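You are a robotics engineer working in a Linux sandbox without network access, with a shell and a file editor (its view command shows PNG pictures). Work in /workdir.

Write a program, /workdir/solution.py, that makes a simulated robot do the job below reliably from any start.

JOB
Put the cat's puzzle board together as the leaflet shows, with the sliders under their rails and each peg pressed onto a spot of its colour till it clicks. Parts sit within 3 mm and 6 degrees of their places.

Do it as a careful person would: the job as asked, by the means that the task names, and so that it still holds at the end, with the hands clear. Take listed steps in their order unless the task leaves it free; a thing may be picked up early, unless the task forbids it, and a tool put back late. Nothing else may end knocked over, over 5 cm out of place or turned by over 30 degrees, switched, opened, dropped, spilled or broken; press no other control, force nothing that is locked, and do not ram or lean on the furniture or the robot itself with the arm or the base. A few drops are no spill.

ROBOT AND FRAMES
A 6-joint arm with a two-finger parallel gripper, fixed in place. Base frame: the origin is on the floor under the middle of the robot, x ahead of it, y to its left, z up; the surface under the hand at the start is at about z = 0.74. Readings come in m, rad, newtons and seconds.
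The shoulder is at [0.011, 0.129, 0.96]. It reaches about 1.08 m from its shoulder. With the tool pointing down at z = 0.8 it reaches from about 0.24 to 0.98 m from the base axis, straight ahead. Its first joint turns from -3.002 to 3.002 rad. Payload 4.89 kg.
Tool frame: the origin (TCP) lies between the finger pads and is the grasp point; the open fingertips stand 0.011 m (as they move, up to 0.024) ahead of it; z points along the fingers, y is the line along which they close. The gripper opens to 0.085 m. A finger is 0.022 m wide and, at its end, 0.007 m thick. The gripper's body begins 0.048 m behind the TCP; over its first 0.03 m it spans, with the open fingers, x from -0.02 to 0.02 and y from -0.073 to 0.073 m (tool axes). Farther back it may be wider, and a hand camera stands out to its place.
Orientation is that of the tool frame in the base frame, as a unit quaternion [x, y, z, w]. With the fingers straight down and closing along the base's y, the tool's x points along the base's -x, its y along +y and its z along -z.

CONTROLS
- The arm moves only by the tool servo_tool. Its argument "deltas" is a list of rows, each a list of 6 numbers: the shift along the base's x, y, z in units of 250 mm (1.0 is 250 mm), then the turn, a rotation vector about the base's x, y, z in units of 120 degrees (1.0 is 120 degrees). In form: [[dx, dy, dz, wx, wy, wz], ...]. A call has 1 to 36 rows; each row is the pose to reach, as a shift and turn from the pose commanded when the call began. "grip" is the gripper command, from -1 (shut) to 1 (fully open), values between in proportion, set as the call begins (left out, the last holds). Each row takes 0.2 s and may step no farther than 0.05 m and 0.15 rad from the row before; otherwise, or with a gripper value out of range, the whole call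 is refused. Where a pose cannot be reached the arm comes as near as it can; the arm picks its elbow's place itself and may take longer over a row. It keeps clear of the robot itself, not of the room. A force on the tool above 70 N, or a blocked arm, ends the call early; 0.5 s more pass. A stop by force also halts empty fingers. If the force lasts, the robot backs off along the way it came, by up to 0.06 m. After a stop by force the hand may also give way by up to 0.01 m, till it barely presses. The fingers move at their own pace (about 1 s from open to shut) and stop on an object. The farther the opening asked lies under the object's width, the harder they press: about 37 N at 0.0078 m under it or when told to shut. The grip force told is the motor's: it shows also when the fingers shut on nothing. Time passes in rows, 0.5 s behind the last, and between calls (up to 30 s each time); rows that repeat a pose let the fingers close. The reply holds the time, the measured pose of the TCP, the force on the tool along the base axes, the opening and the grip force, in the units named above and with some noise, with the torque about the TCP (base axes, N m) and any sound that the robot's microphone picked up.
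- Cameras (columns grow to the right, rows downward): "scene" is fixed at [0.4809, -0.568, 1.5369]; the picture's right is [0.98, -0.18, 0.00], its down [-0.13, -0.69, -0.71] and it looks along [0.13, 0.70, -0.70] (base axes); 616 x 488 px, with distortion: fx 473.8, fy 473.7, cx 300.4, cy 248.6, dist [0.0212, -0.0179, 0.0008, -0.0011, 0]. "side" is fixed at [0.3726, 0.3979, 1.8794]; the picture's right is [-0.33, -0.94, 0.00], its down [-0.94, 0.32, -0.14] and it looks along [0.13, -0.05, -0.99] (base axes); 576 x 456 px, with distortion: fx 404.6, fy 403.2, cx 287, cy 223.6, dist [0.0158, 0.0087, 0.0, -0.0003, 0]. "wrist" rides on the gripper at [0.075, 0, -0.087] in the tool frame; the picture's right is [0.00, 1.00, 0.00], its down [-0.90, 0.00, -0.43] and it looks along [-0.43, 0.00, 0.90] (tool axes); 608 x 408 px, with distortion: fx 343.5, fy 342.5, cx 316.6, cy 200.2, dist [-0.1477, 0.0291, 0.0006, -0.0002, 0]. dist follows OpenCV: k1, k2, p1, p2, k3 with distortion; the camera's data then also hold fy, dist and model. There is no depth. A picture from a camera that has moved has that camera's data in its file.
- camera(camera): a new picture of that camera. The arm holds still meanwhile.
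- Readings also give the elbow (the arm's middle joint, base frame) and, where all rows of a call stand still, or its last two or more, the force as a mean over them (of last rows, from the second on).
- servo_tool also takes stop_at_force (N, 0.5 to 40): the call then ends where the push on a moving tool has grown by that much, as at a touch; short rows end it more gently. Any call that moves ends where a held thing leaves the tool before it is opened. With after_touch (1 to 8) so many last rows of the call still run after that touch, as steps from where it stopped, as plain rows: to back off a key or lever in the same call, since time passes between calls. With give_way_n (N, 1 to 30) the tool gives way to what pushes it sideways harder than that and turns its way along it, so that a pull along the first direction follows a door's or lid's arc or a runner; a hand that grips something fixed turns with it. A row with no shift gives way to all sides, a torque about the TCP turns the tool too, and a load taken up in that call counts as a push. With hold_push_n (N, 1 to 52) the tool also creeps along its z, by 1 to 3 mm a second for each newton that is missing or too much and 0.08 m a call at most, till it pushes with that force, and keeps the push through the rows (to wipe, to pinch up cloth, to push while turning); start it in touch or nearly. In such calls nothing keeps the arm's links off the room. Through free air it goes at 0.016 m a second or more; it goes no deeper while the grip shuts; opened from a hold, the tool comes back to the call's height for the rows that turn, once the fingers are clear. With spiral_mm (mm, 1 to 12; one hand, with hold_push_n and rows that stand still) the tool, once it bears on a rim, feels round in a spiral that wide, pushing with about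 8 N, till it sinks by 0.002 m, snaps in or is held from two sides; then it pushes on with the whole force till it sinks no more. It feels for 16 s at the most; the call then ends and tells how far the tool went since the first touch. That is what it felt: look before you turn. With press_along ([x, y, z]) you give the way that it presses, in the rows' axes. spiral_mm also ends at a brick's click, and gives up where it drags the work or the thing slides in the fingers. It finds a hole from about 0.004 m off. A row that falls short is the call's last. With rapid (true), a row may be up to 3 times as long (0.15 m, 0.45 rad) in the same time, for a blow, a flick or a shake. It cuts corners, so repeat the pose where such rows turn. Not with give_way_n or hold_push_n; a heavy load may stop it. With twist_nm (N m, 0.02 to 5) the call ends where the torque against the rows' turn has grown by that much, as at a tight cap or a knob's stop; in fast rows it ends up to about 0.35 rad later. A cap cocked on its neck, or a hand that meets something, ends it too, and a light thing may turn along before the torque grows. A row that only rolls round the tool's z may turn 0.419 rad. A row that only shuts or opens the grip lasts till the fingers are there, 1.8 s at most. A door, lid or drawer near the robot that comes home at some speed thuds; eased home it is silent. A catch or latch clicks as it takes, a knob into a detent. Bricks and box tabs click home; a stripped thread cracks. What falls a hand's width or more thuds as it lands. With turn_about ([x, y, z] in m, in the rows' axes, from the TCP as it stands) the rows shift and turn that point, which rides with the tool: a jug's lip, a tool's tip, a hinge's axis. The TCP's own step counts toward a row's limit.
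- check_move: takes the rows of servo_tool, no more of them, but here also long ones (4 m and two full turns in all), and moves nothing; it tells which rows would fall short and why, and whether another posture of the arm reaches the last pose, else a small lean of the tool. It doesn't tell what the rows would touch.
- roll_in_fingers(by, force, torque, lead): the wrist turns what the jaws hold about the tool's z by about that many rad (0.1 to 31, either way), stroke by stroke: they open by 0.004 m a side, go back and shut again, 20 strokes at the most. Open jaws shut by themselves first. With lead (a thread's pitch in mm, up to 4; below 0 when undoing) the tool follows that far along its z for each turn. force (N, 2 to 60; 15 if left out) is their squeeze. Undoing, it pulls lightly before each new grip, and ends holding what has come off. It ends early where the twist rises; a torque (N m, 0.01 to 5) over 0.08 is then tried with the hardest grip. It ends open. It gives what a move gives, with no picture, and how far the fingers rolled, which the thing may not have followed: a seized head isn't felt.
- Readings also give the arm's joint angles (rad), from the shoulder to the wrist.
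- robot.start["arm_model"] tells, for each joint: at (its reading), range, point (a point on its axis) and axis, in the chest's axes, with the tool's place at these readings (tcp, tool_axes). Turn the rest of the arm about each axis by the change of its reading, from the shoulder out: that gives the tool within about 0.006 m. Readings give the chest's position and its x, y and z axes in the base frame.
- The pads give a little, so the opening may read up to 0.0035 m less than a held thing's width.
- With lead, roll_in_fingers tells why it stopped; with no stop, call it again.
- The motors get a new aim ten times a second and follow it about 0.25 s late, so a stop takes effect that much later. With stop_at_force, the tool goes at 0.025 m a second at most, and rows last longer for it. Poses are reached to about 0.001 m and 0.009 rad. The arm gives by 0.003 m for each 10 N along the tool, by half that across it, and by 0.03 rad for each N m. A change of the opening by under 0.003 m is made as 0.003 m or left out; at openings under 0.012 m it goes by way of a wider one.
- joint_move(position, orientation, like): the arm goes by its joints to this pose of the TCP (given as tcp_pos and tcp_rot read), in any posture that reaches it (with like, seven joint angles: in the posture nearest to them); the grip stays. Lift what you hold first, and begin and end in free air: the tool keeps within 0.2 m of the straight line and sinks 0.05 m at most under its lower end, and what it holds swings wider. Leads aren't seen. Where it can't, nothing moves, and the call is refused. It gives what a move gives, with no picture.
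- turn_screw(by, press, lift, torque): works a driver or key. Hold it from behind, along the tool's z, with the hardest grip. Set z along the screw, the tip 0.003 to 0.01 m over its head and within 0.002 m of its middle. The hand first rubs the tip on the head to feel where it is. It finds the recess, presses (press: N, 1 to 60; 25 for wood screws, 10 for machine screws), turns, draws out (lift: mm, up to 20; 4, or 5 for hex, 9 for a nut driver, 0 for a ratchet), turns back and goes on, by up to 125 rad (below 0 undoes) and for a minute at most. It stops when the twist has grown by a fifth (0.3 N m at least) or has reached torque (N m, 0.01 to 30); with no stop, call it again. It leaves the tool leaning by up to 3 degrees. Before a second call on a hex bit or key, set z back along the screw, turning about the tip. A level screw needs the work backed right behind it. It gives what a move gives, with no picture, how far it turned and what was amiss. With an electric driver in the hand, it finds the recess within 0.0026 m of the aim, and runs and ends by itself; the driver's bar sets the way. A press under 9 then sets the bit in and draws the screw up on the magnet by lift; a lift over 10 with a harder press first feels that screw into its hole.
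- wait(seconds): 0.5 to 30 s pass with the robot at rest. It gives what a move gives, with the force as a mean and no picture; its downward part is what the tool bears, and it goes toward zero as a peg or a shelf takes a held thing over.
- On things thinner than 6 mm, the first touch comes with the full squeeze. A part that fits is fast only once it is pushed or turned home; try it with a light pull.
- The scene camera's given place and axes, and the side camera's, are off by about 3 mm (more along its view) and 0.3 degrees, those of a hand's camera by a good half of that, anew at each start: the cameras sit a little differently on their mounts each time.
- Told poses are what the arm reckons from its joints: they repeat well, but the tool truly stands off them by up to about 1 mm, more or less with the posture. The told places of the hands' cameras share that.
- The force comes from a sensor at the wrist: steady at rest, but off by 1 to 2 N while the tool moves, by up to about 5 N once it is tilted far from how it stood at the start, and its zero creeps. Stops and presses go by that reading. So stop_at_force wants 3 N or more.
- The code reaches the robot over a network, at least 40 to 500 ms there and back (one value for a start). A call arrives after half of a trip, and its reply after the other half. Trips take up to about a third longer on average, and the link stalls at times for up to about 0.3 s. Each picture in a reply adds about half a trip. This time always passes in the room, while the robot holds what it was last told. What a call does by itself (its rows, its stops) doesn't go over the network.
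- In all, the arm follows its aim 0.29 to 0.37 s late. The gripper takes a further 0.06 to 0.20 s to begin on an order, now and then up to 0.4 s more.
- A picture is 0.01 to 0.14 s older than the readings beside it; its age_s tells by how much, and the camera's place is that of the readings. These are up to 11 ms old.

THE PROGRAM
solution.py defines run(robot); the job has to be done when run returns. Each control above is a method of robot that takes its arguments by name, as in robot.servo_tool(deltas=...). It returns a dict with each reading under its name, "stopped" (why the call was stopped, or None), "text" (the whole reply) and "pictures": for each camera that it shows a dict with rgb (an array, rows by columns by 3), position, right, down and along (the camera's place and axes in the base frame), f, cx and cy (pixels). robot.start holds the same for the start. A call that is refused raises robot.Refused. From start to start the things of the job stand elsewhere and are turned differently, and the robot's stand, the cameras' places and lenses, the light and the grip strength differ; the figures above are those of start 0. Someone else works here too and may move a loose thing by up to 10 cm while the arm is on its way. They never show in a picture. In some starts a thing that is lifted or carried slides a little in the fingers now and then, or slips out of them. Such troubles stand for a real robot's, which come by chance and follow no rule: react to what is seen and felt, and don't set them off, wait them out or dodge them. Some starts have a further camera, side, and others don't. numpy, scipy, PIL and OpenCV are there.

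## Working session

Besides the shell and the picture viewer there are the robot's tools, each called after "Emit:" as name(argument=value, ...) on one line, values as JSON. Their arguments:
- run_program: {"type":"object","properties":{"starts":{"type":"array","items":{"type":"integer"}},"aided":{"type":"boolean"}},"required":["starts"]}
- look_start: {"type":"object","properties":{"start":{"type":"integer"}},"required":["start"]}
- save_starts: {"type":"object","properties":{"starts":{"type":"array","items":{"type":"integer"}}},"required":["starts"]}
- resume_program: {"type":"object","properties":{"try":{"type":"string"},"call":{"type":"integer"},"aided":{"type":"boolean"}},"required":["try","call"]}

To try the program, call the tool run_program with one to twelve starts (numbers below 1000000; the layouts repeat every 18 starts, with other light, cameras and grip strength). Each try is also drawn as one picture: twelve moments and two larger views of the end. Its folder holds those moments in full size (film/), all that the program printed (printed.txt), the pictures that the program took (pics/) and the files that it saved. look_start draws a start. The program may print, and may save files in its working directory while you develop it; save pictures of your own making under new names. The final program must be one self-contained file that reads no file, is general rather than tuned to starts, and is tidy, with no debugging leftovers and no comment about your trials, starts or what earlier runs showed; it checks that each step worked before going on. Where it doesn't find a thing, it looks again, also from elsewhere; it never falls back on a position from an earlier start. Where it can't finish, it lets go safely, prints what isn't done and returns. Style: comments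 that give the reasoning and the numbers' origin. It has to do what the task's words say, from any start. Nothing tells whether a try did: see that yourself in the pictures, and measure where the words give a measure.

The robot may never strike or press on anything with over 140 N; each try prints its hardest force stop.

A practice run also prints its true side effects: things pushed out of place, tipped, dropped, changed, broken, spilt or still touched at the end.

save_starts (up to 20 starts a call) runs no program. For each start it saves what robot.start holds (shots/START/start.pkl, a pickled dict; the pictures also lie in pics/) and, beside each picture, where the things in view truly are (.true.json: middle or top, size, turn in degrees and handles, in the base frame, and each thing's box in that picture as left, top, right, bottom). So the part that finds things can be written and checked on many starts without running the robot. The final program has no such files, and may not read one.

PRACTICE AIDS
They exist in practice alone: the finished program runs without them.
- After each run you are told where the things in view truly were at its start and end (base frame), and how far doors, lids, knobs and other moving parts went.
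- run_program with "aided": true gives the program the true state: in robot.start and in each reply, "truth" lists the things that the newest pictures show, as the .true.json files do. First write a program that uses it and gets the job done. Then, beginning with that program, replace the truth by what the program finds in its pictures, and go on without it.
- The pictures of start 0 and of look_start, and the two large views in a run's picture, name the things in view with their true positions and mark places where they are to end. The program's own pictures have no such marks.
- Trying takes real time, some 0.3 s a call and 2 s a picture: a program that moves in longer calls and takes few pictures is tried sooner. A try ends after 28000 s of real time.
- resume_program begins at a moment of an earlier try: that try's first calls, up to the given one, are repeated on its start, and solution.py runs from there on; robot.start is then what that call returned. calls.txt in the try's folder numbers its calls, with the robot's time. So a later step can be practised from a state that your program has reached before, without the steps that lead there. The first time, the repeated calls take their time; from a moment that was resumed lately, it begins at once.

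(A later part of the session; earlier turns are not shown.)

```bash
cd /workdir/dev; cat src/c_vision.py
```

```text
# ---------------------------------------------------------------- pictures

def disc(radius):
    return cv2.getStructuringElement(cv2.MORPH_ELLIPSE, (2 * radius + 1,) * 2)


class Camera:
    """What is learnt about one camera: its colour cast and how it really sits on its mount."""

    def __init__(self):
        # The table's log ratios and log brightness: as in plain light, till a picture shows enough of it.
        self.cast = np.array([-0.22, -0.14, 4.85])
        self.mount = np.eye(4)

    def classify(self, rgb):
        """A colour label for each pixel. Brightness counts from the table's, in logs: -0.85 is under half of
        it, -0.25 three quarters; those limits lie between the neighbouring colours' own readings."""
        logs = np.log(rgb + 6)  # the offset tames the grain in dark pixels
        hue = np.dstack([logs[..., 0] - logs[..., 1], logs[..., 2] - logs[..., 1]])
        light = logs.mean(2)
        # Home in on the table's green from the side that faces away from the grey floor.
        hues, green = hue[::4, ::4].reshape(-1, 2), np.array([-0.35, -0.17])
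        for radius in (0.25, 0.15, 0.1, 0.08):
            near = np.linalg.norm(hues - green, axis=1) < radius
            green = np.median(hues[near], 0) if near.any() else green
        if near.mean() > 0.08 and green[0] < -0.08:
            self.cast = np.r_[green, np.median(light[::4, ::4].ravel()[near])]
        cell = np.clip((hue - self.cast[:2] + HUE_SPAN) / HUE_STEP, 0, len(HUE_CHART) - 1).astype(int)
        labels = HUE_CHART[cell[..., 0], cell[..., 1]]
        level = self.cast[2]
        if near.mean() <= 0.08 and np.mean(labels == WOOD) > 0.2:
            level = np.percentile(light[labels == WOOD], 70) - 0.42  # pale wood is that much brighter
        # Dark faces take on the table's green by reflection: black looks like it, and brown like wood.
        labels[(labels == BENCH) & (light < level - 0.85)] = WHITE
        labels[(labels == WOOD) & (light < level - 0.25)] = BROWN
        # Where two colours blur into a third, a seam under 5 px wide forms; its sides share it out.
        seam = cv2.erode(labels, disc(2)) != cv2.dilate(labels, disc(2))
        labels = labels[tuple(distance_transform_edt(seam, return_distances=False, return_indices=True))]
        neutral = labels == WHITE
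        labels[neutral & (light < level - 0.15)] = GREY
        labels[neutral & (light < level - 0.85)] = BLACK
        return labels


class View:
    """One picture: its colours, the camera's geometry and, for the hand camera, the tool's pose."""

    def __init__(self, picture, camera, opening=None):
        self.camera, self.opening = camera, opening
        self.rgb = cv2.GaussianBlur(np.asarray(picture["rgb"], np.float32), (0, 0), 0.7)
        self.labels = camera.classify(self.rgb)
        axes = np.array([picture["right"], picture["down"], picture["along"]], float).T
        self.told = pose(picture["position"], Rotation.from_matrix(axes).as_matrix())
        self.focal = np.array([picture["f"], picture.get("fy", picture["f"])])
        self.centre = np.array([picture["cx"], picture["cy"]])
        self.dist = picture.get("dist", np.zeros(5))
        self.fingers = np.zeros(self.labels.shape, bool)
        if opening is not None:
            # The camera's told pose is steadier than the reading of the tool's turn.
            self.tool = self.told @ inverse(pose(LENS, LENS_AXES))
            fingers = [apply(self.tool, piece[piece[:, 2] > -0.095]) for piece in hand(opening)[0][:8]]
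            self.fingers = self.paint(fingers, grow=3)

    @property
    def eye(self):
        return self.told @ self.camera.mount

    def project(self, points, eye=None):
        eye = self.eye if eye is None else eye
        q = (points - eye[:3, 3]) @ eye[:3, :3]
        # The clip keeps the lens formula from folding far-off points back into the picture.
        x, y = (np.clip(q[..., k] / np.maximum(q[..., 2], 1e-3), -1.3, 1.3) for k in (0, 1))
        k1, k2, p1, p2, k3 = self.dist
        r = x * x + y * y
        gain = 1 + r * (k1 + r * (k2 + r * k3))
        return np.stack([x * gain + 2 * p1 * x * y + p2 * (r + 2 * x * x),
                         y * gain + 2 * p2 * x * y + p1 * (r + 2 * y * y)], -1) * self.focal + self.centre

    def pixel_size(self, point):
        return np.linalg.norm(point - self.told[:3, 3]) / self.focal[0]

    def read(self, image, pixels, outside=0):
        u, v = np.rint(pixels[..., 0]).astype(int), np.rint(pixels[..., 1]).astype(int)
        inside = (u >= 0) & (v >= 0) & (u < image.shape[1]) & (v < image.shape[0])
        return np.where(inside, image[np.where(inside, v, 0), np.where(inside, u, 0)], outside)

    def shows(self, points, pixels):
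        """Which points are in the picture and not behind a finger. The camera sits in the middle
        plane of the jaws, so nothing that lies between them is hidden by them."""
        seen = ~self.read(self.fingers, pixels, True)
        if self.opening is not None:
            between = np.abs(apply(inverse(self.tool), points)[..., 1]) < self.opening / 2 + 1.5 * MM
            seen |= between & (self.read(self.labels, pixels) != UNSEEN)
        return seen

    def hidden(self, points, solids):
        """Which points lie behind or deep in a solid; each solid is a pose and its pieces' planes."""
        behind = np.zeros(len(points), bool)
        for T, planes in solids:
            eye, ends = apply(inverse(T), self.eye[:3, 3]), apply(inverse(T), points)
            for p in planes:
                a, b = p[:, :3] @ eye + p[:, 3] + 0.7 * MM, ends @ p[:, :3].T + p[:, 3] + 0.7 * MM
                crossing = a / np.where(a == b, 1, a - b)  # share of the line of sight at which it meets each plane
                enter = np.where(a > 0, np.where(b < 0, crossing, np.inf), 0).max(1)
                behind |= enter < np.where((a <= 0) & (b > 0), crossing, 1).min(1)
        return behind

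    def colours_at(self, points):
        pixels = self.project(points)
        return np.where(self.read(self.fingers, pixels, True), UNSEEN, self.read(self.labels, pixels))

    def paint(self, pieces, grow=0):
        """Mask of the pixels that convex pieces (in the base frame) cover."""
        mask = np.zeros(self.labels.shape, np.uint8)
        for piece in pieces:
            hull = np.rint(cv2.convexHull(self.project(piece).astype(np.float32)) * 16).astype(np.int32)
            cv2.fillConvexPoly(mask, hull, 1, shift=4)
        return cv2.dilate(mask, disc(grow)) > 0

    def outline(self, pieces):
        """Points on the outline of convex pieces, every 2.5 px, with their outward normals in the picture."""
        rims = []
        for piece in pieces:
            pixels = self.project(piece)
            ring = cv2.convexHull(pixels.astype(np.float32), returnPoints=False)[:, 0]
            if len(ring) < 3:
                continue
            ring = np.r_[ring, ring[0]]
            sides = np.diff(pixels[ring], axis=0)
            rims.append((piece[ring], pixels[ring], unit(sides[:, ::-1] * (1, -1)), np.linalg.norm(sides, axis=1)))
        points, normals = [np.zeros((0, 3))], [np.zeros((0, 2))]
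        for k, (corners, _, ways, lengths) in enumerate(rims):
            ends = np.r_[0, np.cumsum(lengths)]
            at = np.arange(1, ends[-1], 2.5)
            side = np.searchsorted(ends, at) - 1
            share = ((at - ends[side]) / lengths[side])[:, None]
            spots = corners[side] * (1 - share) + corners[side + 1] * share
            pixels, free = self.project(spots), np.ones(len(at), bool)
            for _, rim, rim_ways, _ in rims[:k] + rims[k + 1:]:
                free &= (pixels @ rim_ways.T - np.sum(rim[:-1] * rim_ways, 1)).max(1) > 1
            free &= self.shows(spots, pixels)
            points.append(spots[free])
            normals.append(ways[side][free])
        return np.vstack(points), np.vstack(normals)

    def profiles(self, pixels, normals, offsets):
        """Colours along short lines through the pixels."""
        lines = (pixels[:, None] + normals[:, None] * offsets[..., None]).astype(np.float32)
        return cv2.remap(self.rgb, lines[..., 0], lines[..., 1], cv2.INTER_LINEAR, borderMode=cv2.BORDER_REPLICATE)


def steepest(values, offsets):
    """Where each profile (sampled every half pixel) falls most steeply, and by how much a pixel."""
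    fall = values[:, :-2] - values[:, 2:]
    k, rows = np.clip(fall.argmax(1), 1, fall.shape[1] - 2), np.arange(len(fall))
    a, b, c = fall[rows, k - 1], fall[rows, k], fall[rows, k + 1]
    fine = np.clip((a - c) / np.minimum(a - 2 * b + c, -1e-6) / 4, -0.5, 0.5)
    return np.broadcast_to(offsets, values.shape)[rows, k + 1] + fine, b


def part_edges(view, pieces, colours, solids, T, reach):
    """Outline points of a shape at pose T, their normals, and how far out (px) the picture has the edge."""
    points, normals = view.outline([apply(T, piece) for piece in pieces])
    seen = ~view.hidden(points, solids)
    points, normals = points[seen], normals[seen]
    if not len(points):
        return points, normals, np.zeros(0)
    pixels = view.project(points)
    steps = np.arange(-reach - 4, reach + 4) + 0.5
    labels = view.read(view.labels, pixels[:, None] + normals[:, None] * steps[:, None])
    own = np.c_[np.zeros(len(points)), np.cumsum(np.isin(labels, colours), 1)]
    drop = 2 * own[:, 4:-4] - own[:, :-8] - own[:, 8:]  # own colour in the 4 px before, less the 4 px after
    places = np.arange(-reach, reach + 1)
    best = (drop - np.abs(places) / (reach + 1)).argmax(1)
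    rows = np.arange(len(points))
    found = (drop[rows, best] >= 3) & (labels[rows, best + 6] != UNSEEN)
    # The labels give the edge to a pixel or so; the blur between the two sides' colours gives the rest.
    offsets = places[best][:, None] + np.arange(-2.5, 3.6, 0.5)
    rgb = view.profiles(pixels, normals, offsets)
    rgb -= 0.5 * rgb.mean(2, keepdims=True)  # hue counts more than brightness, which shadows change
    contrast = unit(rgb[:, :2].mean(1) - rgb[:, -2:].mean(1))
    out, _ = steepest(np.einsum("nkc,nc->nk", rgb, contrast), offsets)
    return points, normals, np.where(found, out, np.nan)


def top_edges(view, covered, T, reach):
    """As part_edges, for the edges in the board's top; `covered` masks the parts in front of it."""
    points, ways = apply(T, BOARD_EDGES), BOARD_EDGE_WAYS @ T[:3, :3].T
    pixels = view.project(points)
    along = unit(view.project(points + MM * np.cross(EZ, ways)) - pixels)
    normals = along[:, ::-1] * (1, -1)
    normals *= np.sign(np.sum(normals * (view.project(points + MM * ways) - pixels), 1))[:, None]
    keep = ~np.any([view.read(covered | view.fingers, pixels + k * normals, True) for k in (-4, 0, 4)], 0)
    # Where the board's side shows, its lower edge may well be the stronger one.
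    keep &= ~BOARD_RIM | (np.sum((view.project(points - EZ * BOARD_TOP * MM) - pixels) * normals, 1) < 1)
    points, pixels, normals = points[keep], pixels[keep], normals[keep]
    if not len(points):
        return points, normals, np.zeros(0)
    offsets = np.arange(-reach - 1, reach + 1.1, 0.5)
    out, fall = steepest(view.profiles(pixels, normals, offsets).mean(2), offsets)
    on_wood = view.read(view.labels, pixels + (out - 3)[:, None] * normals) == WOOD
    return points, normals, np.where((fall > 7) & on_wood, out, np.nan)


def fit_pose(T, views, edges, about, spread, axes=np.eye(3), reaches=(8, 5, 3)):
    """Moves a pose till the model's edges lie on those in the pictures.

    spread: how far off the pose may be, along and about `axes` through the model's point `about`.
    reaches: how far (px) from the model's edges the real ones are sought, round by round.
    Returns the pose, the agreement (the share of the visible edge points that lie within 1.3 px, a little
    over the lens's blur) and their number. Shade and reflections cost a true pose up to a third of its
    points, while a false one seldom keeps half; the callers' limits lie in between.
    """
    first, spread, agreement, count = T, np.asarray(spread, float), 0.0, 0
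    for reach in reaches:
        found, count = [], 0
        for view in views:
            points, normals, out = edges(view, T, reach)
            ok, count = np.isfinite(out), count + len(out)
            if ok.any():
                aims = view.project(points[ok]) + normals[ok] * out[ok, None]
                found.append((view, apply(inverse(T), points[ok]), normals[ok], aims))
        if sum(len(f[1]) for f in found) < 6:
            return first, 0.0, count
        for scale in (reach / 2, reach / 4, reach / 5):
            centre, rows, errors = apply(T, about), [], []
            for view, local, normals, aims in found:
                points = apply(T, local)
                pixels = view.project(points + np.vstack([np.zeros(3), np.eye(3) * 1e-4])[:, None])
                slope = np.sum((pixels[1:] - pixels[0]) * normals, -1).T / 1e-4
                rows.append(np.c_[slope @ axes, np.cross(points - centre, slope) @ axes] * spread)
                errors.append(np.sum((aims - pixels[0]) * normals, 1))
            rows, errors = np.vstack(rows), np.concatenate(errors)
            weighted = rows / (1 + (errors / scale) ** 2)[:, None]
            gone = np.r_[(centre - apply(first, about)) @ axes, turn_between(first, T) @ axes]
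            step = np.linalg.solve(weighted.T @ rows + np.eye(6), weighted.T @ errors - gone / np.maximum(spread, 1e-3))
            agreement = np.sum(np.abs(errors - rows @ step) < 1.3) / max(count, 40)  # a few points prove little
            step *= spread
            T = shifted(turned(T, axes @ step[3:], centre), axes @ step[:3])
    return T, agreement, count


FLAT = np.array([20 * MM, 20 * MM, 0, 0, 0, 30 * DEG])  # a thing on a flat top only slides and spins
FREE = np.array([15 * MM] * 3 + [20 * DEG] * 3)


def fit_part(kind, T, views, solids, spread=FLAT, **options):
    """The part's pose and the agreement, as from fit_pose; `solids` are the things that may hide it."""
    def edges(view, at, reach):
        return part_edges(view, kind.pieces, kind.colours, solids, at, reach)

    found, agreement, _ = fit_pose(T, views, edges, kind.middle, spread, **options)
    if kind.spins:  # its spin can't be seen, so it stays as it was
        found = pose(found[:3, 3], turn(swing_to(T[:3, 2], found[:3, 2])) @ T[:3, :3])
    return found, agreement


def fit_held(kind, T, view):
    """As fit_part, for a part in the jaws. They shade its sides, so only its two ends count; and the
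    pick has its pose right to half a millimetre, apart from a drum's roll."""
    def ends(view, at, reach):
        points, normals, out = part_edges(view, kind.pieces, kind.colours, [], at, reach)
        clear = abs(normals[:, 1]) > 0.5
        return points[clear], normals[clear], out[clear]

    view.labels[view.labels == CLAY] = ORANGE  # that is how it looks in the hand's shade
    spread = [0.4 * MM, 0.4 * MM, 0.3 * MM, (5 if kind in DRUMS else 0.2) * DEG, 0.3 * DEG, 0.2 * DEG]
    return fit_pose(T, [view], ends, kind.middle, spread, axes=view.tool[:3, :3], reaches=(10, 6, 3))[:2]


def fit_board(T, views, in_front, **options):
    covered = {view: view.paint(in_front + [apply(T, piece) for piece in BOARD[1:]], grow=2) for view in views}
    return fit_pose(T, views, lambda view, at, reach: top_edges(view, covered[view], at, reach), np.zeros(3),
                    FLAT / 4, **options)


def fit_leaflet(T, views, solids):
    return fit_pose(T, views, lambda view, at, reach: part_edges(view, LEAFLET_FACE, PAPER, solids, at, reach),
                    np.zeros(3), FLAT / 4)[0]


def calibrate(camera, board, views):
    """Finds how the hand camera really sits, from views of the board with the hand turned different
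    ways. The task gives the size of that error: some 2 mm and 0.2 degrees."""
    def poses(x):
        return (shifted(turned(board, EZ * x[2] * DEG, board[:3, 3]), np.r_[x[:2], 0] * MM),
                pose(x[3:6] * 2 * MM, turn(x[6:] * 0.2 * DEG)))

    def errors(x):
        T, mount = poses(x)
        return np.concatenate([np.sum((view.project(apply(T, local), view.told @ mount) - aims) * normals, 1)
                               for view, local, normals, aims in found] + [0.5 * x[3:]])

    x = np.zeros(9)
    for reach in (7, 4, 3):
        T, camera.mount = poses(x)
        found = []
        for view in views:
            covered = view.paint([apply(T, piece) for piece in BOARD[1:]], grow=2)
            points, normals, out = top_edges(view, covered, T, reach)
            ok = np.isfinite(out)
            found.append((view, apply(inverse(T), points[ok]), normals[ok],
                          view.project(points[ok]) + normals[ok] * out[ok, None]))
        x = least_squares(errors, x, loss="cauchy", f_scale=reach / 5).x
    T, camera.mount = poses(x)
    return T
```

```bash
cd /workdir/dev; cat src/d_world.py
```

```text
# ---------------------------------------------------------------- what is where
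# Maps cover all that the arm reaches ahead of it; their rows run along x, their columns along y.

MAP_CORNER, MAP_SPAN, CELL = np.array([0.2, -1.1]), np.array([1.2, 2.2]), 4 * MM
FLOOR = np.stack(np.meshgrid(*[c + (np.arange(round(s / CELL)) + 0.5) * CELL for c, s in zip(MAP_CORNER, MAP_SPAN)],
                             [TABLE], indexing="ij"), -1)[:, :, 0]
FROM_BASE, REACH = np.linalg.norm(FLOOR[..., :2], axis=2), 1.13  # the shoulder's 1.08 m, counted from the base
SPACE = FLOOR[::2, ::2, None] + np.outer(np.arange(12, 120, 8), EZ) * MM  # up to a drum on top of the uprights
TUMBLES = Rotation.random(250, random_state=0).as_matrix()  # any turn is within some 25 degrees of one of these


def shares(labels, *colours):
    """Among the views that see a spot, the share that show one of these colours there."""
    return (np.isin(labels, colours).sum(0) / np.maximum((labels != UNSEEN).sum(0), 1)).astype(np.float32)


def bare_table(labels):
    """Where any view shows the table's green, less specks."""
    return cv2.morphologyEx((labels == BENCH).any(0).astype(np.uint8), cv2.MORPH_OPEN, disc(2))


def largest_blob(mask):
    """The largest patch in a map, not counting what is thinner than three cells."""
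    _, blobs = cv2.connectedComponents(cv2.morphologyEx(mask.astype(np.uint8), cv2.MORPH_OPEN, disc(1)))
    return blobs == 1 + np.bincount(blobs.ravel(), minlength=2)[1:].argmax()


def best_match(pattern, degrees):
    """Slides and turns a pattern over maps. pattern(x, y), in mm, lists (map, region, weight); the
    score is the weighted sum of each map's mean over its region. Returns the best score and pose."""
    steps = np.arange(-63, 64) * CELL / MM
    u, v = np.meshgrid(steps, steps, indexing="ij")
    best = (-np.inf, None)
    for angle in np.asarray(degrees) * DEG:
        c, s = np.cos(angle), np.sin(angle)
        score = sum(cv2.filter2D(values, -1, region * np.float32(weight / region.sum()), borderType=cv2.BORDER_CONSTANT)
                    for values, region, weight in pattern(c * u + s * v, c * v - s * u))
        if score.max() > best[0]:
            best = score.max(), pose(FLOOR.reshape(-1, 3)[score.argmax()], turn(EZ * angle))
    return best


def find_board(views):
    """Rough pose of the board, or None: pale wood with dark rails along one side, on the green table."""
    labels = np.array([view.colours_at(FLOOR + EZ * BOARD_TOP * MM) for view in views])
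    wood, brown, bench = shares(labels, WOOD), shares(labels, BROWN), shares(labels, BENCH)

    def pattern(x, y):
        top, around = (abs(x) < 160) & (abs(y) < 100), (abs(x) < 180) & (abs(y) < 120)
        track = (x > -156) & (x < MOUTH_X) & (abs(y - TRACK_Y) < 30)
        return [(wood - bench, top & ~track, 1), (brown, track & (abs(y - TRACK_Y) > 15), 0.5),
                (bench - wood, around & ~top, 1)]

    score, T = best_match(pattern, range(0, 360, 3))
    return T if score > 1.1 else None  # 2.5 would be a perfect match; a bare edge of a wooden top stays under 1


def fit_new_part(kinds, spots, pictures, solids, aloft=None):
    """The part of one of these kinds that best explains a patch of its colour, or None.

    spots: where it may lie flat; aloft: where else its middle may be, at any tilt.
    pictures: for each view its labels, less whatever is explained already.
    """
    own, views = kinds[0].own, list(pictures)
    worth = own - 2.0 * np.isin(np.arange(len(own)), (BENCH, WOOD))  # other colours may be things in front

    def areas(kind, T):
        pieces = [apply(T, piece) for piece in kind.pieces]
        return sum(np.bincount(labels[view.paint(pieces)], minlength=len(own)) * view.pixel_size(T[:3, 3]) ** 2
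                   for view, labels in pictures.items())

    def best_guesses(stances, spots, count):
        guesses, spots = [], spots[::1 + len(spots) // 200]
        for kind, poses in stances:
            points = apply(np.array(poses), kind.probes)[:, None] + spots[:, None]
            score = sum(worth[view.read(labels, view.project(points))].sum(-1) for view, labels in pictures.items())
            guesses += [(kind, shifted(poses[k], spots[score[k].argmax()])) for k in np.argsort(-score.max(1))[:count]]
        return sorted(guesses, key=lambda guess: -areas(*guess) @ worth)[:6]

    def best_fit(guesses, spread):
        fits = [(kind, *fit_part(kind, T, views, solids, spread)) for kind, T in guesses]
        return max(fits, key=lambda fit: fit[2] * max(areas(*fit[:2]) @ worth, 0))

    guesses = best_guesses([(kind, [kind.lying(a, np.zeros(3)) for a in kind.headings(axes, 30)])
                            for kind in kinds for axes in kind.rests], spots, 6)
    fit = best_fit(guesses, FLAT)
    if len(views) > 1 and fit[2] < 0.75:
        # It may lean on something; views from several sides tell.
        if aloft is not None:
            guesses += best_guesses([(kind, [pose(-a @ kind.middle, a) for a in TUMBLES]) for kind in kinds], aloft, 30)
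        leaning = best_fit([(kind, fit_part(kind, T, views, solids, FREE)[0]) for kind, T in guesses], FREE)
        fit = leaning if leaning[2] > fit[2] + 0.12 else fit
    kind, T, agreement = fit
    area = areas(kind, T)
    whole = any(np.mean(view.colours_at(apply(T, kind.probes)) != UNSEEN) > 0.9 for view in views)
    note("new", kind.name, T, agreement, area[own].sum() / max(area[1:].sum(), 1e-9), whole)
    return Part(kind, T) if whole and agreement > 0.6 and area[own].sum() > 0.6 * area[1:].sum() else None


class Part:
    def __init__(self, kind, T, place=None):
        self.kind, self.pose = kind, T
        self.place = place  # its place on the board, once it is there

    @property
    def pieces(self):
        return [apply(self.pose, piece) for piece in self.kind.pieces]

    @property
    def middle(self):
        return apply(self.pose, self.kind.middle)


class World:
    """The table, the board, the leaflet and the parts, as last seen."""

    def __init__(self):
        self.board = self.leaflet = None
        self.parts = []
        self.held = None  # the one of them that is in the jaws
        self.failed = []  # poses of the tool at which a move went wrong
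        self.table = np.zeros(FLOOR.shape[:2], bool)
        self.tall = np.zeros(FLOOR.shape[:2], bool)  # where things stand that don't belong to the job

    def pieces(self):
        return [piece for part in self.parts for piece in part.pieces]

    def solids(self, without=None):
        parts = [(part.pose, part.kind.planes) for part in self.parts if part is not without]
        return [(self.board, BOARD_PLANES)] + parts

    def missing(self):
        return [kind for kind in KINDS
                if sum(part.kind is kind for part in self.parts) < sum(place.kind is kind for place in PLACES)]

    def open_places(self):
        return [place for place in PLACES if not any(part.place is place for part in self.parts)]

    def on_board(self, points):
        return distance_to(BOARD_PLANES[:1], apply(inverse(self.board), points) * (1, 1, 0) + EZ * MM) < 0

    def in_track(self, part):
        """Whether this is a slider that has got under the rails, so that it must not be lifted."""
        x, y, z = apply(inverse(self.board), part.pose[:3, 3]) / MM
        return part.kind in SLIDERS and -160 < x < MOUTH_X + 26 and abs(y - TRACK_Y) < 6 and abs(z - BOARD_TOP) < 4

    def find_leaflet(self, views):
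        """Finds the leaflet's white foot, with bare table before and beside it. It is loose, too."""
        labels = np.array([view.colours_at(FLOOR) for view in views])
        bench, paper = bare_table(labels).astype(np.float32), shares(labels, *PAPER) * ~self.on_board(FLOOR)

        def pattern(x, y):
            band, card = (x > 0) & (x < 60), abs(y) < 210
            return [(paper - bench, band & card, 1), (bench, (x < 0) & (x > -30) & card, 1),
                    (bench, band & (y > 210) & (y < 240), 0.5), (bench, band & (y < -210) & (y > -240), 0.5)]

        score, T = best_match(pattern, range(-60, 61))
        if score > 2.3:  # 3 would be perfect; the table's edge before a wall gives 2
            self.leaflet = fit_leaflet(T, views, self.solids())

    def map_table(self, views):
        """Finds the table's outline, the leaflet and other tall things, from views all over the table."""
        self.find_leaflet(views)
        labels = np.array([view.colours_at(FLOOR) for view in views])
        bare = bare_table(labels)
        cells = np.argwhere(largest_blob(shares(labels, BENCH) > 0.6))[:, ::-1].astype(np.int32)
        self.table = cv2.fillConvexPoly(np.zeros_like(bare), cv2.convexHull(cells), 1) > 0
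        frame = cv2.fillConvexPoly(np.zeros_like(bare), np.int32(cv2.boxPoints(cv2.minAreaRect(cells))), 1) > 0
        covered = frame & (bare == 0)
        for T, planes in (self.board, BOARD_PLANES), (self.leaflet, LEAFLET_PLANES):
            if T is not None:
                covered &= distance_to(planes, apply(inverse(T), FLOOR + EZ * MM)) > 10 * MM
        # No part covers a patch 7 cm across.
        self.tall = cv2.morphologyEx(covered.astype(np.uint8), cv2.MORPH_OPEN, disc(8)) > 0
        # The wall and other people's tables begin behind and beside this one.
        beyond = cv2.dilate(frame.astype(np.uint8), disc(25)) == 0
        self.tall |= beyond & (FLOOR[..., 0] > FLOOR[self.table][:, 0].min())

    def track_board(self, views):
        """Fits the board to views of it. It is loose: pushes shift it a little, and someone may move it further."""
        T, agreement, count = fit_board(self.board, views, self.pieces())
        note("board", "", T, self.board, agreement, count)
        if agreement < 0.6 and len(views) > 1:
            for rough in self.board, find_board(views):
                if rough is not None and agreement < 0.6:
                    carried = [apply(rough @ inverse(self.board), piece)
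                               for part in self.parts if part.place for piece in part.pieces]
                    T, agreement, _ = fit_board(rough, views, carried, reaches=(14, 8, 5, 3))
        if agreement >= 0.6:
            for part in self.parts:
                if part.place:
                    part.pose = T @ inverse(self.board) @ part.pose
            self.board = T
        elif count >= 40:  # with fewer edge points, too little of it shows to tell
            raise Trouble("the board is no longer where it was")

    def update(self, views):
        """Brings the loose parts up to date with new pictures; someone may have moved them."""
        _, agreement, count = fit_board(self.board, views, self.pieces())
        if agreement < 0.4 and count >= 100:  # a glimpse from afar can only tell of a gross move
            raise Trouble("the board is no longer where it was")
        for part in [part for part in self.parts if not part.place and part is not self.held]:
            probes, solids = apply(part.pose, part.kind.probes), self.solids(without=part)
            seeing = [view for view in views if np.mean(view.colours_at(probes) != UNSEEN) > 0.7]
            near = [view for view in seeing if view.pixel_size(part.middle) < 0.9 * MM or len(seeing) > 1]
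            if near:
                T, agreement = fit_part(part.kind, part.pose, near, solids)
                part.pose = T if agreement > 0.5 else part.pose
                probes = apply(part.pose, part.kind.probes)
            ground = (BENCH, WOOD) if self.on_board(part.middle) else BENCH  # a peg's sheen may look like wood
            bare = [np.isin(view.colours_at(probes), ground) & ~view.hidden(probes, solids) for view in seeing]
            sunk = self.on_board(part.middle) and part.middle[2] < TABLE + BOARD_TOP * MM
            if sunk or (seeing and np.mean(bare) > 0.3):
                note("gone", part.kind.name, part.pose, np.mean(bare or 0))
                self.parts.remove(part)
        self.search(views)

    def presence(self, part, views):
        """The share of a part's crown that shows its colour, or None unless two near views have it in sight."""
        crown, solids, own = apply(part.pose, part.kind.crown), self.solids(without=part), part.kind.own
        found = []
        for view in views:
            labels = view.colours_at(crown)[~view.hidden(crown, solids)]
            labels = labels[own[labels] | ~np.isin(labels, (UNSEEN, BLACK))]  # deep shade tells nothing
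            if len(labels) > 0.4 * len(crown):
                found.append(own[labels].mean())
        note("presence " + part.kind.name, np.round(np.array(found) * 100))
        return np.mean(found) if len(found) > 1 else None

    def stand_off(self, part, views):
        """Where a part that is at its place really is, how well that fits, and whether it is out of its seat.

        In a hole or track it can't tilt much, so the fit only shifts it, starting both from the seat
        and from where it would be stuck. A drum also rolls; with an end on a horn its middle is 8 mm up.
        """
        kind, seat = part.kind, Part(part.kind, self.board @ part.place.pose)
        way = self.board[:3, :3] @ unit(part.place.way)
        stuck = 6 * MM if kind in SLIDERS else 8 * MM if kind in DRUMS else part.place.way[2]
        spread = np.array([4 * MM, 4 * MM, 4 * MM * (kind not in SLIDERS), 10 * DEG * (kind in DRUMS), 0, 0])
        starts = [shifted(turned(seat.pose, seat.pose[:3, 0] * roll * DEG, seat.middle), way * out)
                  for roll in ((0, 20, 40) if kind in DRUMS else (0,)) for out in (0, stuck)]
        T, agreement = max((fit_part(kind, T, views, self.solids(without=part), spread, axes=self.board[:3, :3])
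                            for T in starts), key=lambda fit: fit[1])
        out = (apply(T, kind.middle) - seat.middle) @ way
        note("judge", kind.name, inverse(self.board) @ T, inverse(self.board) @ seat.pose, agreement, out / MM)
        return T, agreement, (abs(out) if kind in SLIDERS else out) > stuck / 2

    def check_seat(self, part, views, needed=0.55):
        """Takes a part off its place if near views show that it is gone (its presence is under `needed`) or
        stands out. Tells whether they showed it there. A peg's click says more about its seat than a picture."""
        views = [view for view in views if view.pixel_size(part.middle) < 1.2 * MM]
        presence = self.presence(part, views)
        if presence is None:
            return False
        T, agreement, out = (part.pose, 1, False) if part.kind in PEGS else self.stand_off(part, views)
        # Drums and covers are in plain sight on top; if their outline doesn't fit, they lie askew.
        if presence < needed or (agreement < 0.4 and part.kind in (*DRUMS, COVER)):
            part.place = None
            self.parts.remove(part)
            return False
        if out and agreement > 0.35:
            part.place, part.pose = None, T
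        return True

    def review_board(self, views):
        """Checks the board and all that sits in it."""
        self.track_board(views)
        for part in [part for part in self.parts if part.place]:
            self.check_seat(part, views)
        # A part that fell at the last moment may have dropped into its place; a peg still has to be pressed.
        for place in self.open_places():
            part = Part(place.kind, self.board @ place.pose, place)
            vacant = all(np.linalg.norm(other.middle - part.middle) > 12 * MM for other in self.parts)
            if vacant and place.kind in self.missing():
                self.parts.append(part)
                if not self.check_seat(part, views, needed=0.7):
                    self.parts = [other for other in self.parts if other is not part]
                elif part.kind in PEGS:
                    part.place = None

    def search(self, views):
        """Adds the parts that the pictures show and that aren't known yet."""
        leaflet = [] if self.leaflet is None else [apply(self.leaflet, LEAFLET[0])]
        area = self.table & ~self.tall & (FROM_BASE < REACH + 0.05)
        self.search_table(area, views, leaflet + [apply(self.board, piece) for piece in BOARD[:4]])
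        if len(views) > 1:
            # A part that has rolled against the leaflet shows in front of the card's lowest few cm.
            upper = [piece + self.leaflet[:3, 0] * 25 * MM for piece in leaflet]
            for kind in self.missing():
                self.search_space(kind, area[::2, ::2], views, upper)

    def search_table(self, area, views, scenery):
        """Colour by colour, fits parts to the patches of the table on which most views agree."""
        pictures = {view: np.where(view.paint(self.pieces() + scenery, grow=2) | view.fingers, UNSEEN, view.labels)
                    for view in views}
        pixels = {view: view.project(FLOOR[area] + EZ * 5 * MM) for view in views}
        for colours in dict.fromkeys(tuple(kind.colours) for kind in KINDS[::-1]):  # a cup's grey inside is no pin
            kinds, untried = [kind for kind in KINDS if tuple(kind.colours) == colours], area.astype(np.uint8)
            while True:
                labels = np.array([view.read(pictures[view], pixels[view]) for view in views])
                votes = untried.copy()
                votes[area] &= shares(labels, *colours) > 0.55
                blob = largest_blob(votes)
                if not blob.any():
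                    break
                untried[blob] = 0
                seeing = {view: pictures[view] for view, row in zip(views, labels)
                          if np.isin(row[blob[area]], colours).any()}
                part = fit_new_part(kinds, FLOOR[blob], seeing, self.solids())
                if part:
                    self.parts.append(part)
                    untried[blob] = 1  # the rest of the patch may be a second part
                    for view in views:
                        pictures[view][view.paint(part.pieces, grow=2)] = UNSEEN

    def search_space(self, kind, area, views, scenery):
        """Looks above the table for a missing part: it may have fallen on the board or lodged between other parts."""
        dull = kind in (PIN, UPRIGHT, CUP, COVER)  # rails, holes and shadows look like these
        alike = [piece for part in self.parts if dull or part.kind is kind for piece in part.pieces]
        alike += scenery + [apply(self.board, piece) for piece in (MARKS if dull else SPOTS)]
        pictures = {view: np.where(view.paint(alike, grow=2) | view.fingers |
                                   view.paint(self.pieces(), grow=2) & ~kind.own[view.labels], UNSEEN, view.labels)
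                    for view in views}
        labels = np.array([view.read(pictures[view], view.project(SPACE[area])) for view in views])
        votes = np.zeros(SPACE.shape[:3], bool)
        votes[area] = (shares(labels, *kind.colours) > 0.7) & (kind.own[labels].sum(0) > 1)
        blobs = label(votes)[0]
        sizes = np.bincount(blobs.ravel())[1:]
        for k in np.argsort(-sizes)[:3]:
            if sizes[k] < 6:  # the smallest part fills 18 cells
                return
            aloft = SPACE[blobs == k + 1]
            spots = np.unique(np.c_[aloft[:, :2], TABLE + self.on_board(aloft) * BOARD_TOP * MM], axis=0)
            seeing = {view: pictures[view] for view in views if kind.own[view.colours_at(aloft)].any()}
            part = fit_new_part([kind], spots, seeing, self.solids(), aloft)
            if part:
                self.parts.append(part)
                return


class Relief:
    """The height of whatever stands on each square mm, spread sideways by three margins.

    What is above this relief can also come straight down from higher up.
    """
    TIGHT, ROOMY, WIDE = range(3)  # margins of 2, 8 and 48 mm: for fingers, for the hand, for the arm's links

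    def __init__(self, world, without=()):
        def heights(points, cell):
            grid = np.zeros(np.rint(MAP_SPAN / cell).astype(int), np.int16)
            np.maximum.at(grid, self.cells(points, grid), np.rint((points[:, 2] - TABLE) / MM).astype(np.int16))
            return grid

        big = cv2.dilate(world.tall * np.int16(270), disc(1))  # as high as the leaflet, the tallest thing about
        if world.leaflet is not None:
            # Coarse cells bring the card forward by up to their width, which would box in a part at its foot.
            card = heights(apply(world.leaflet, LEAFLET_SKIN + EX * CELL), CELL)
            big = np.maximum(big, cv2.morphologyEx(card, cv2.MORPH_CLOSE, disc(2)))
        skins = [apply(part.pose, part.kind.skin) for part in world.parts if part not in (*without, world.held)]
        skins.append(np.zeros((0, 3)) if world.board is None else apply(world.board, BOARD_SKIN))
        fine = heights(np.vstack(skins), MM)
        fine = np.maximum(fine, cv2.resize(big, fine.shape[::-1], interpolation=cv2.INTER_NEAREST))
        tight = cv2.dilate(fine, disc(2))
        self.maps = [tight, cv2.dilate(tight, disc(6)), cv2.dilate(tight[2::4, 2::4].copy(), disc(12))]

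    @staticmethod
    def cells(points, grid):
        return tuple(np.clip((points[..., k] - MAP_CORNER[k]) * (n / MAP_SPAN[k]), 0, n - 1).astype(np.int32)
                     for k, n in enumerate(grid.shape))

    def headroom(self, points, margin):
        """How far the lowest of these points is above the relief."""
        grid = self.maps[margin]
        return (points[..., 2] - grid[self.cells(points, grid)] * MM).min(-1) - TABLE
```

```bash
cd /workdir/dev; cat src/e_arm.py src/f_plan.py
```

```text
# ---------------------------------------------------------------- the arm

class Linkage:
    """The arm's kinematics, from its model in robot.start. Joints 2 to 4 are parallel, so there is
    a closed form; the posture is the one that the arm starts in, with the elbow up."""

    def __init__(self, start):
        model, real = start["arm_model"], [0, 1, 3, 4, 5, 6]  # the third of the seven readings never moves
        chest = np.array(start["chest position"], float)
        self.at, self.limits = np.array(model["at"])[real], np.array(model["range"])[real]
        self.points, self.axes = np.array(model["point"])[real] + chest, unit(np.array(model["axis"])[real])
        self.home = pose(model["tcp"] + chest, Rotation.from_matrix(np.array(model["tool_axes"]).T).as_matrix())
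        links = np.diff(self.points, axis=0)
        self.upper, self.fore = np.linalg.norm(np.cross(links[1:3], self.axes[1]), axis=1)
        self.aside, self.wrist = links[:4].sum(0) @ self.axes[1], -links[4] @ self.axes[4]
        self.hand = (self.home[:3, 3] - self.points[4]) @ self.axes[5]
        self.zero = 0
        self.zero = self.at - self.solve(self.home)[0]

    def solve(self, T):
        """For tool poses: the joint angles, the reach to spare (below 0: too far), and points along
        the middle of the forearm and the wrist."""
        def dot(a, b):
            return np.sum(a * b, -1)

        x, y, z = (T[..., :3, k] for k in range(3))
        last = T[..., :3, 3] - z * self.hand - self.points[0]
        away = np.maximum(np.hypot(last[..., 0], last[..., 1]), self.aside)
        q1 = np.arctan2(last[..., 1], last[..., 0]) - np.arcsin(self.aside / away)
        out = np.stack([np.cos(q1), np.sin(q1), 0 * q1], -1)
        side = np.cross(EZ, out)
        fifth = unit(np.cross(side, z))
        first = last + fifth * self.wrist
        r, h = dot(first, out), first[..., 2]
        cosine = (r * r + h * h - self.upper ** 2 - self.fore ** 2) / (2 * self.upper * self.fore)
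        q3 = np.arccos(np.clip(cosine, -1, 1))
        q2 = np.arctan2(r, h) - np.arctan2(self.fore * np.sin(q3), self.upper + self.fore * np.cos(q3))
        q4 = q2 + q3 + np.arctan2(-fifth[..., 2], -dot(fifth, out))
        angles = np.stack([q1, q2, q3, q4, np.arccos(dot(z, side)), np.arctan2(-dot(y, fifth), dot(x, fifth))], -1)
        elbow = self.upper * (out * np.sin(q2)[..., None] + EZ * np.cos(q2)[..., None])
        bend = first - side * self.aside
        # Each of the wrist's housings stands out some 4 cm behind its joint.
        tubes = [(elbow, bend, 14), (bend - side * 0.04, first, 7), (first + fifth * 0.04, last, 6)]
        links = np.concatenate([np.linspace(a, b, n, axis=-2) for a, b, n in tubes], -2)
        return angles + self.zero, self.upper + self.fore - np.hypot(r, h), links + self.points[0]

    def tool(self, angles):
        T = self.home
        for axis, point, change in list(zip(self.axes, self.points, angles - self.at))[::-1]:
            T = turned(T, axis * change, point)
        return T


LINK_RADIUS = 48 * MM  # the wrist's housings, with a few mm to spare
GIVE = 0.4 * MM  # under a push the robot's aim lies deeper than the tool, by about this much a newton


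class Arm:
    """Moves the tool to poses in the base frame and keeps the latest readings.

    pose is where the tool is. aim is the pose that the robot was last told, from which rows count;
    friction in the joints leaves the two up to a millimetre apart.
    """

    def __init__(self, robot):
        self.robot, self.linkage = robot, Linkage(robot.start)
        self.clicked = False
        self.take(robot.start, self.linkage.home, True)

    def take(self, reading, asked, stopped):
        self.opening, self.load = reading["opening"], reading["ft_force"][2]
        self.clicked |= any(sound in str(reading.get("heard")) for sound in ("snap", "click"))
        read = pose(reading["tcp_pos"], Rotation.from_quat(reading["tcp_rot"]).as_matrix())
        # The reading of the tool's turn is noisy, so the turn asked for stands unless they clearly differ.
        self.pose = pose(read[:3, 3], asked[:3, :3]) if np.linalg.norm(turn_between(asked, read)) < 0.02 else read
        arrived = not stopped and np.linalg.norm(read[:3, 3] - asked[:3, 3]) < 2 * MM
        self.aim = blend(asked, self.pose, 0.3) if arrived else self.pose

    def follow(self, poses, step=0.045, pause=0, opening=None, **options):
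        """Goes through the poses in rows of `step` and 0.14 rad at most, just under the robot's limits.
        Returns why it stopped early, or None."""
        rows = [self.aim]
        for T in poses:
            start = rows[-1]
            length, angle = np.linalg.norm(T[:3, 3] - start[:3, 3]), np.linalg.norm(turn_between(start, T))
            count = int(max(length / step, angle / 0.14))
            rows += [blend(start, T, (k + 1) / (count + 1)) for k in range(count + 1)]
        rows += rows[-1:] * pause
        if opening is not None:
            options["grip"] = float(np.clip(2 * opening / OPEN - 1, -1, 1))
        while len(rows) > 1:
            # A row's turn is a rotation vector from the call's first pose, which holds up to half a turn.
            start, batch = rows[0], rows[1:23]
            deltas = [np.r_[(T[:3, 3] - start[:3, 3]) / 0.25, turn_between(start, T) / (120 * DEG)].tolist()
                      for T in batch]
            try:
                reading = self.robot.servo_tool(deltas=deltas, **options)
            except self.robot.Refused as why:
                raise Trouble(why) from why
            self.take(reading, batch[-1], reading["stopped"])
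            if reading["stopped"]:
                return reading["stopped"]
            rows = rows[len(batch):]
        return None

    def move(self, T, **options):
        """Straight to a pose through free air. After a push the robot's aim lies deeper than the tool
        got, so the first tries may fall short."""
        for _ in range(4):
            stopped = self.follow([T], **options)
            if stopped:
                raise Trouble(stopped)
            if np.linalg.norm(self.pose[:3, 3] - T[:3, 3]) < 3 * MM:
                return
        raise Trouble("the arm doesn't get to its pose")

    def rise(self, height):
        self.move(self.reachable(shifted(self.aim, EZ * height)), step=0.02)

    def feel(self, *poses, force):
        """Slowly through the poses; tells whether something was touched on the way. The sensor is up to 2 N
        off while the tool moves, so 4 to 7 N is as light a touch as can be trusted."""
        stopped = self.follow(poses, step=5 * MM, stop_at_force=force)
        if stopped and "force" not in stopped:
            raise Trouble(stopped)
        return bool(stopped)

    def push(self, force, **options):
        """Presses straight down for two seconds, or as long as the options take."""
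        return self.follow([self.aim], pause=9, hold_push_n=force, press_along=[0, 0, -1], **options)

    def ease(self, rise=0):
        """Takes a push off, and rises that much further."""
        if rise or self.load > 4:
            self.follow([shifted(self.aim, EZ * (rise + GIVE * max(self.load, 0)))])

    def is_caught(self):
        """Whether what the jaws hold is down in a hole: raised off its seat, it can't go sideways.
        The loose board, at about 1 kg, stands the 4 N that tell."""
        self.ease(2.5 * MM)
        start = self.aim
        caught = self.feel(shifted(start, start[:3, 1] * 5 * MM), force=4)
        self.follow([start])
        return caught

    def set_jaws(self, opening):
        self.follow([self.aim], opening=opening)

    def reachable(self, T):
        """The pose, drawn in towards the base as far as it has to be."""
        for _ in range(3):
            lack = np.maximum(2 * MM - self.linkage.solve(T)[1], 0)
            T = shifted(T, -unit((T[..., :3, 3] - self.linkage.points[0]) * (1, 1, 0)) * lack[..., None])
        return T

    def lifted(self, T, relief, cloud, gap):
        """Poses raised till the cloud (in the tool frame) and the links pass `gap` above everything."""
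        room = np.minimum(relief.headroom(apply(T, cloud), Relief.ROOMY),
                          relief.headroom(self.linkage.solve(T)[2], Relief.WIDE) - LINK_RADIUS + gap)
        return self.reachable(shifted(T, np.maximum(gap - room, 0)[..., None] * EZ))

    def travel(self, goal, relief, cloud, gap=18 * MM, floor=0, step=0.048, **options):
        """Up, across and down to the goal, with the cloud's lowest point at least `floor` over the table.

        The tool goes straight, which keeps it over the table, and turns as the joints would, which
        keeps them off their limits.
        """
        ends = self.linkage.solve(np.array([self.aim, goal]))[0]
        length, angle = np.linalg.norm(goal[:3, 3] - self.aim[:3, 3]), np.abs(ends[1] - ends[0]).max()
        count = int(max(length / 0.04, angle / 0.13)) + 1  # of rows, each checked at four points
        way = np.array([self.linkage.tool(angles) for angles in np.linspace(*ends, 4 * count + 1)])
        way[:, :3, 3] = np.linspace(self.aim[:3, 3], goal[:3, 3], len(way))
        way[0], way[-1] = self.aim, goal
        way = self.reachable(way)
        lift = np.maximum(self.lifted(way, relief, cloud, gap)[:, 2, 3] - way[:, 2, 3],
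                          TABLE + floor - apply(way, cloud)[..., 2].min(1))
        # The arm lags and cuts corners, so it rises a row early; and it doesn't dip between two obstacles.
        lift = maximum_filter1d(lift, 13)
        lift = np.minimum(np.maximum.accumulate(lift), np.maximum.accumulate(lift[::-1])[::-1])
        way = self.reachable(shifted(way, lift[:, None] * EZ))[::4]
        if lift[0] > 2 * MM:
            self.move(way[0], step=0.03)
        stopped = self.follow(way[1:], step=step, **options)
        if stopped:
            raise Trouble(stopped)
        if np.linalg.norm(self.pose[:3, 3] - goal[:3, 3]) > 2 * MM:
            self.move(goal, step=0.03, pause=options.get("pause", 0))


# ---------------------------------------------------------------- grips and routes

PLAY = 10 * MM  # the jaws come over a part this much wider than it is
STEEPEST = 51 * DEG  # with the tool leaning further, the hand or the wrist comes down to the table
HOVER = 30 * MM  # the last look before a part goes down is from this high
BACK = 70 * MM  # from this far back along the tool the camera has the grip's spot in the middle of its picture


@lru_cache(None)
def hand_clouds(opening_mm):
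    """Points on the fingers, close together, and on the rest of the hand, further apart."""
    pieces, _ = hand_shape(opening_mm)
    return skin(pieces[:4], 4 * MM), skin(pieces[4:], 12 * MM)


def hand_cloud(*openings):
    return np.vstack([cloud for opening in openings for cloud in hand_clouds(int(round(min(opening, OPEN) / MM)))])


@lru_cache(None)
def grips(kind):
    """All ways to hold a part: the tool's poses in the part's frame, the widths and the costs."""
    def width_under_pads(points, grow):
        under = (abs(points[:, 0]) < 11 * MM + grow) & (points[:, 2] < grow) & (points[:, 2] > -38 * MM - grow)
        return 2 * np.abs(points[under, 1]).max(initial=0), points[under]

    found = []
    for height, closing in kind.holds:
        askew, on_ends = abs(closing[2]) > 0.01, abs(closing[2]) > 0.9
        down = -kind.rests[1][2] if askew else -EZ
        pitches = range(-50, 60, 10) if askew else range(0, 190 if kind.spins else 360, 10)
        # How far (mm) the fingertips are past the axis and to its side. A peg's dome has to be well inside
        # the pad, and a leaning pad only gets low enough for that with one corner.
        bites = [(8, 0), (6, 0), (6, -5), (6, 5)] if on_ends else [(-2, 0), (2, 0), (6, 0), (10, 0)]
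        for pitch, (depth, aside) in product(pitches, np.array(bites) * MM):
            z = turn(closing * pitch * DEG) @ down
            x = np.cross(closing, z)
            tips = pose(EZ * height * MM + z * depth + x * aside, np.c_[x, closing, z])
            points = apply(inverse(tips), kind.skin)
            width, under = width_under_pads(points, 0)
            # The same feature has to be between the pads if they land 1.5 mm off.
            change = width_under_pads(points, 1.5 * MM)[0] - width_under_pads(points, -1.5 * MM)[0]
            if change > (0.5 * MM if depth < 0 else np.inf if askew else 3 * MM):
                continue
            width = round(width / MM) * MM
            points[:, 2] += tip_lead(width)
            if not 0 < width < OPEN - 5 * MM or distance_to(hand(width + 3 * MM)[1][2:], points[::5]).min() < MM:
                continue
            touching = under[np.abs(under[:, 1]) > width / 2 - 1.2 * MM][:, [0, 2]]
            span = np.linalg.norm(np.ptp(touching, axis=0))
            # A long line of contact keeps the part from swinging, and so does a hold near its middle.
            cost = 0.6 * max(0, 1 - span / (20 * MM)) + (0.1 * MM / depth if depth > 0 else 0.6)
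            cost += 3 * abs(height * MM - kind.middle[2])
            cost += askew * (1 + abs(closing[2] * closing[1]) * (3 - depth / (5 * MM)))
            tool = shifted(tips, -z * tip_lead(width))
            found += [(tool @ pose(axes=turn(EZ * roll)), width, cost) for roll in (0, np.pi)]
    return tuple(np.array(column) for column in zip(*found))


Move = namedtuple("Move", "cost grip width start end last")  # start and end are the part's poses
REGRIP = 2.0  # the cost of setting a part down on the way, against that of an awkward grip


class Planner:
    """Finds a chain of grips and rests on the table that gets a part to its place.

    The costs only rank the choices: a comfortable grip costs about 0.5, one that leans far or has little
    room 1 to 2, and whatever would collide or is out of reach is infinite.
    """

    def __init__(self, linkage, world, part, choice=None, without=()):
        """choice: the only grips to consider, as from grips(); without: parts to leave out of account."""
        self.linkage, self.world, self.kind, self.part = linkage, world, part.kind, part
        self.relief = Relief(world, without=[part, *without])
        self.grips, self.widths, self.own_costs = choice or grips(part.kind)

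    def tool_costs(self, tools, widths, slant):
        """How awkward each tool pose is, with the jaws round a thing that wide; infinite if it can't be done.
        `slant` is how far (rad) the line between the jaws may be from level."""
        costs = np.full(len(tools), np.inf)
        level = np.flatnonzero((-tools[:, 2, 2] > np.cos(STEEPEST)) & (abs(tools[:, 2, 1]) < slant))
        angles, spare, links = self.linkage.solve(tools[level])
        limits = self.linkage.limits
        fine = (spare > 3 * MM) & np.all((angles > limits[:, 0] + 0.12) & (angles < limits[:, 1] - 0.12), 1)
        fine &= self.relief.headroom(links, Relief.WIDE) > LINK_RADIUS
        costs[level[fine]] = (0.6 * np.arccos(np.minimum(-tools[level, 2, 2], 1)) ** 2 + 4 * abs(tools[level, 2, 1]) +
                              0.04 * abs(angles[:, 5]) + 0.5 * np.maximum(1 - spare / 0.03, 0) ** 2)[fine]
        for T in self.world.failed:  # within 3 cm and 26 degrees, a try might well fail the same way again
            costs += (np.linalg.norm(tools[:, :3, 3] - T[:3, 3], axis=1) < 0.03) & (
                np.sum(tools[:, :3, :3] * T[:3, :3], (1, 2)) > 2.8)
        for width in np.unique(widths):
            shut, wide = (hand_clouds(int(round(min(w, OPEN) / MM))) for w in (width, width + PLAY))
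            fingers = np.vstack([shut[0], wide[0]])
            rows = np.flatnonzero(np.isfinite(costs) & (widths == width))
            room = self.relief.headroom(apply(tools[rows], fingers), Relief.TIGHT)
            # The fingers feel their way down, so at a pinch they may graze the table.
            costs[rows] += np.select([room < 0, room < 1.2 * MM], [np.inf, 1.5])
            for cloud, gap, penalty in (wide[1], 4 * MM, np.inf), (fingers, 1.2 * MM, 0.4):
                rows = rows[np.isfinite(costs[rows])]
                costs[rows[self.relief.headroom(apply(tools[rows], cloud), Relief.ROOMY) < gap]] += penalty
        return costs

    def options(self, T, usable=True, shifts=(np.zeros(3),), slant=0.06):
        """Per grip the least cost of holding the part at pose T, or at one that looks the same, and that pose.
        The cost is the worst over the shifts that the part goes through there."""
        alike = T @ self.kind.alike
        tools = (alike[:, None] @ self.grips)
        usable = np.broadcast_to(usable, tools.shape[:2])
        costs = np.full(usable.shape, np.inf)
        widths = np.broadcast_to(self.widths, usable.shape)[usable]
        costs[usable] = np.max([self.tool_costs(shifted(tools[usable], by), widths, slant) for by in shifts], 0)
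        return costs.min(0), alike[costs.argmin(0)]

    def free_spots(self, towards):
        """Spots with room all round, well within reach and away from the table's edge (a peg that falls
        over rolls in an arc some 15 cm across), best first."""
        free = self.world.table & (self.relief.maps[Relief.TIGHT][2::4, 2::4] == 0)
        room, inland = (distance_transform_edt(mask) * CELL for mask in (free, self.world.table))
        detour = sum(np.linalg.norm(FLOOR - point, axis=2) for point in (self.part.middle, towards))
        score = np.minimum(room, 0.09) - 0.05 * detour - 0.3 * np.maximum(FROM_BASE - 0.78, 0)
        score += 0.2 * np.minimum(inland, 0.18)
        score[(room < self.kind.radius + 15 * MM) | (FROM_BASE > 0.92)] = -np.inf
        for _ in range(4):
            if np.isfinite(score.max()):
                spot = FLOOR.reshape(-1, 3)[score.argmax()]
                yield spot
                score[np.linalg.norm(FLOOR - spot, axis=2) < 0.1] = -np.inf

    def move_to_table(self, here, froms, towards, there=None):
        """The best move to a free spot, or None. `here` and `there` are the grips' costs where the
        part is now and, if it is to go on, at its place."""
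        kind = self.kind
        slanted = [turn(EY * 40 * DEG), turn(EX * 40 * DEG)][:kind.squat * (2 - kind.spins)]
        all_axes = [axes for rest in kind.rests for axes in kind.headings(rest, 45)]
        steady, upright = len(all_axes), len(kind.headings(kind.rests[0], 45))
        all_axes += [axes for rest in slanted for axes in kind.headings(rest, 45)]
        for spot in self.free_spots(towards):
            costs, poses = map(np.array, zip(*[self.options(kind.lying(axes, spot)) for axes in all_axes]))
            onward = 0.3 * (np.arange(len(costs)) >= upright)  # the cost from each rest to the end
            if there is not None:
                holding = there
                for _ in range(4):
                    onward = REGRIP + (costs + self.own_costs + holding).min(1)
                    onward[steady:] = onward[:upright].min() + 1
                    holding = np.minimum(there, (costs + onward[:, None]).min(0))
            total = here + costs + onward[:, None]
            rest, k = np.unravel_index(total.argmin(), total.shape)
            if np.isfinite(total[rest, k]):
                return Move(total[rest, k], self.grips[k], self.widths[k], froms[k], poses[rest, k], False)
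        return None

    def clearing_move(self):
        """A move that gets the part out of the way, or None."""
        here, froms = self.options(self.part.pose, slant=0.5)
        return self.move_to_table(here + self.own_costs, froms, self.part.middle) if np.isfinite(here).any() else None

    def first_move(self, place):
        """The first move of the cheapest route to a place, or None."""
        goal, way = self.world.board @ place.pose, self.world.board[:3, :3] @ place.way
        shifts = (0 * way, way, way + EZ * HOVER)
        if self.world.in_track(self.part):
            shifts = (0 * way, self.part.pose[:3, 3] - goal[:3, 3])
        # Parts go in from straight above; the tool may lean a little to reach the far side.
        there, tos = self.options(goal, -self.grips[:, 2, 2] > np.cos(21 * DEG), shifts)
        there = there + 3 * (1 + self.grips[:, 2, 2]) ** 0.5
        if self.world.in_track(self.part):
            k = np.argmin(there + self.own_costs)
            start = min(self.part.pose @ self.kind.alike, key=lambda T: np.linalg.norm(turn_between(T, tos[k])))
            return Move(there[k], self.grips[k], self.widths[k], start, tos[k], True) if np.isfinite(there[k]) else None
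        here, froms = self.options(self.part.pose, slant=0.5)
        here = here + self.own_costs
        k = np.argmin(here + there)
        # The tilt of a leaning part is known too roughly to put it in; it had better be set down flat first.
        cost = here[k] + there[k] + (0 if self.kind.is_flat(self.part.pose) else 4 * REGRIP)
        moves = [Move(cost, self.grips[k], self.widths[k], froms[k], tos[k], True)]
        if moves[0].cost > REGRIP and np.isfinite(here).any():
            moves.append(self.move_to_table(here, froms, goal[:3, 3], there))
        moves = [move for move in moves if move and np.isfinite(move.cost)]
        return min(moves, key=lambda move: move.cost, default=None)
```

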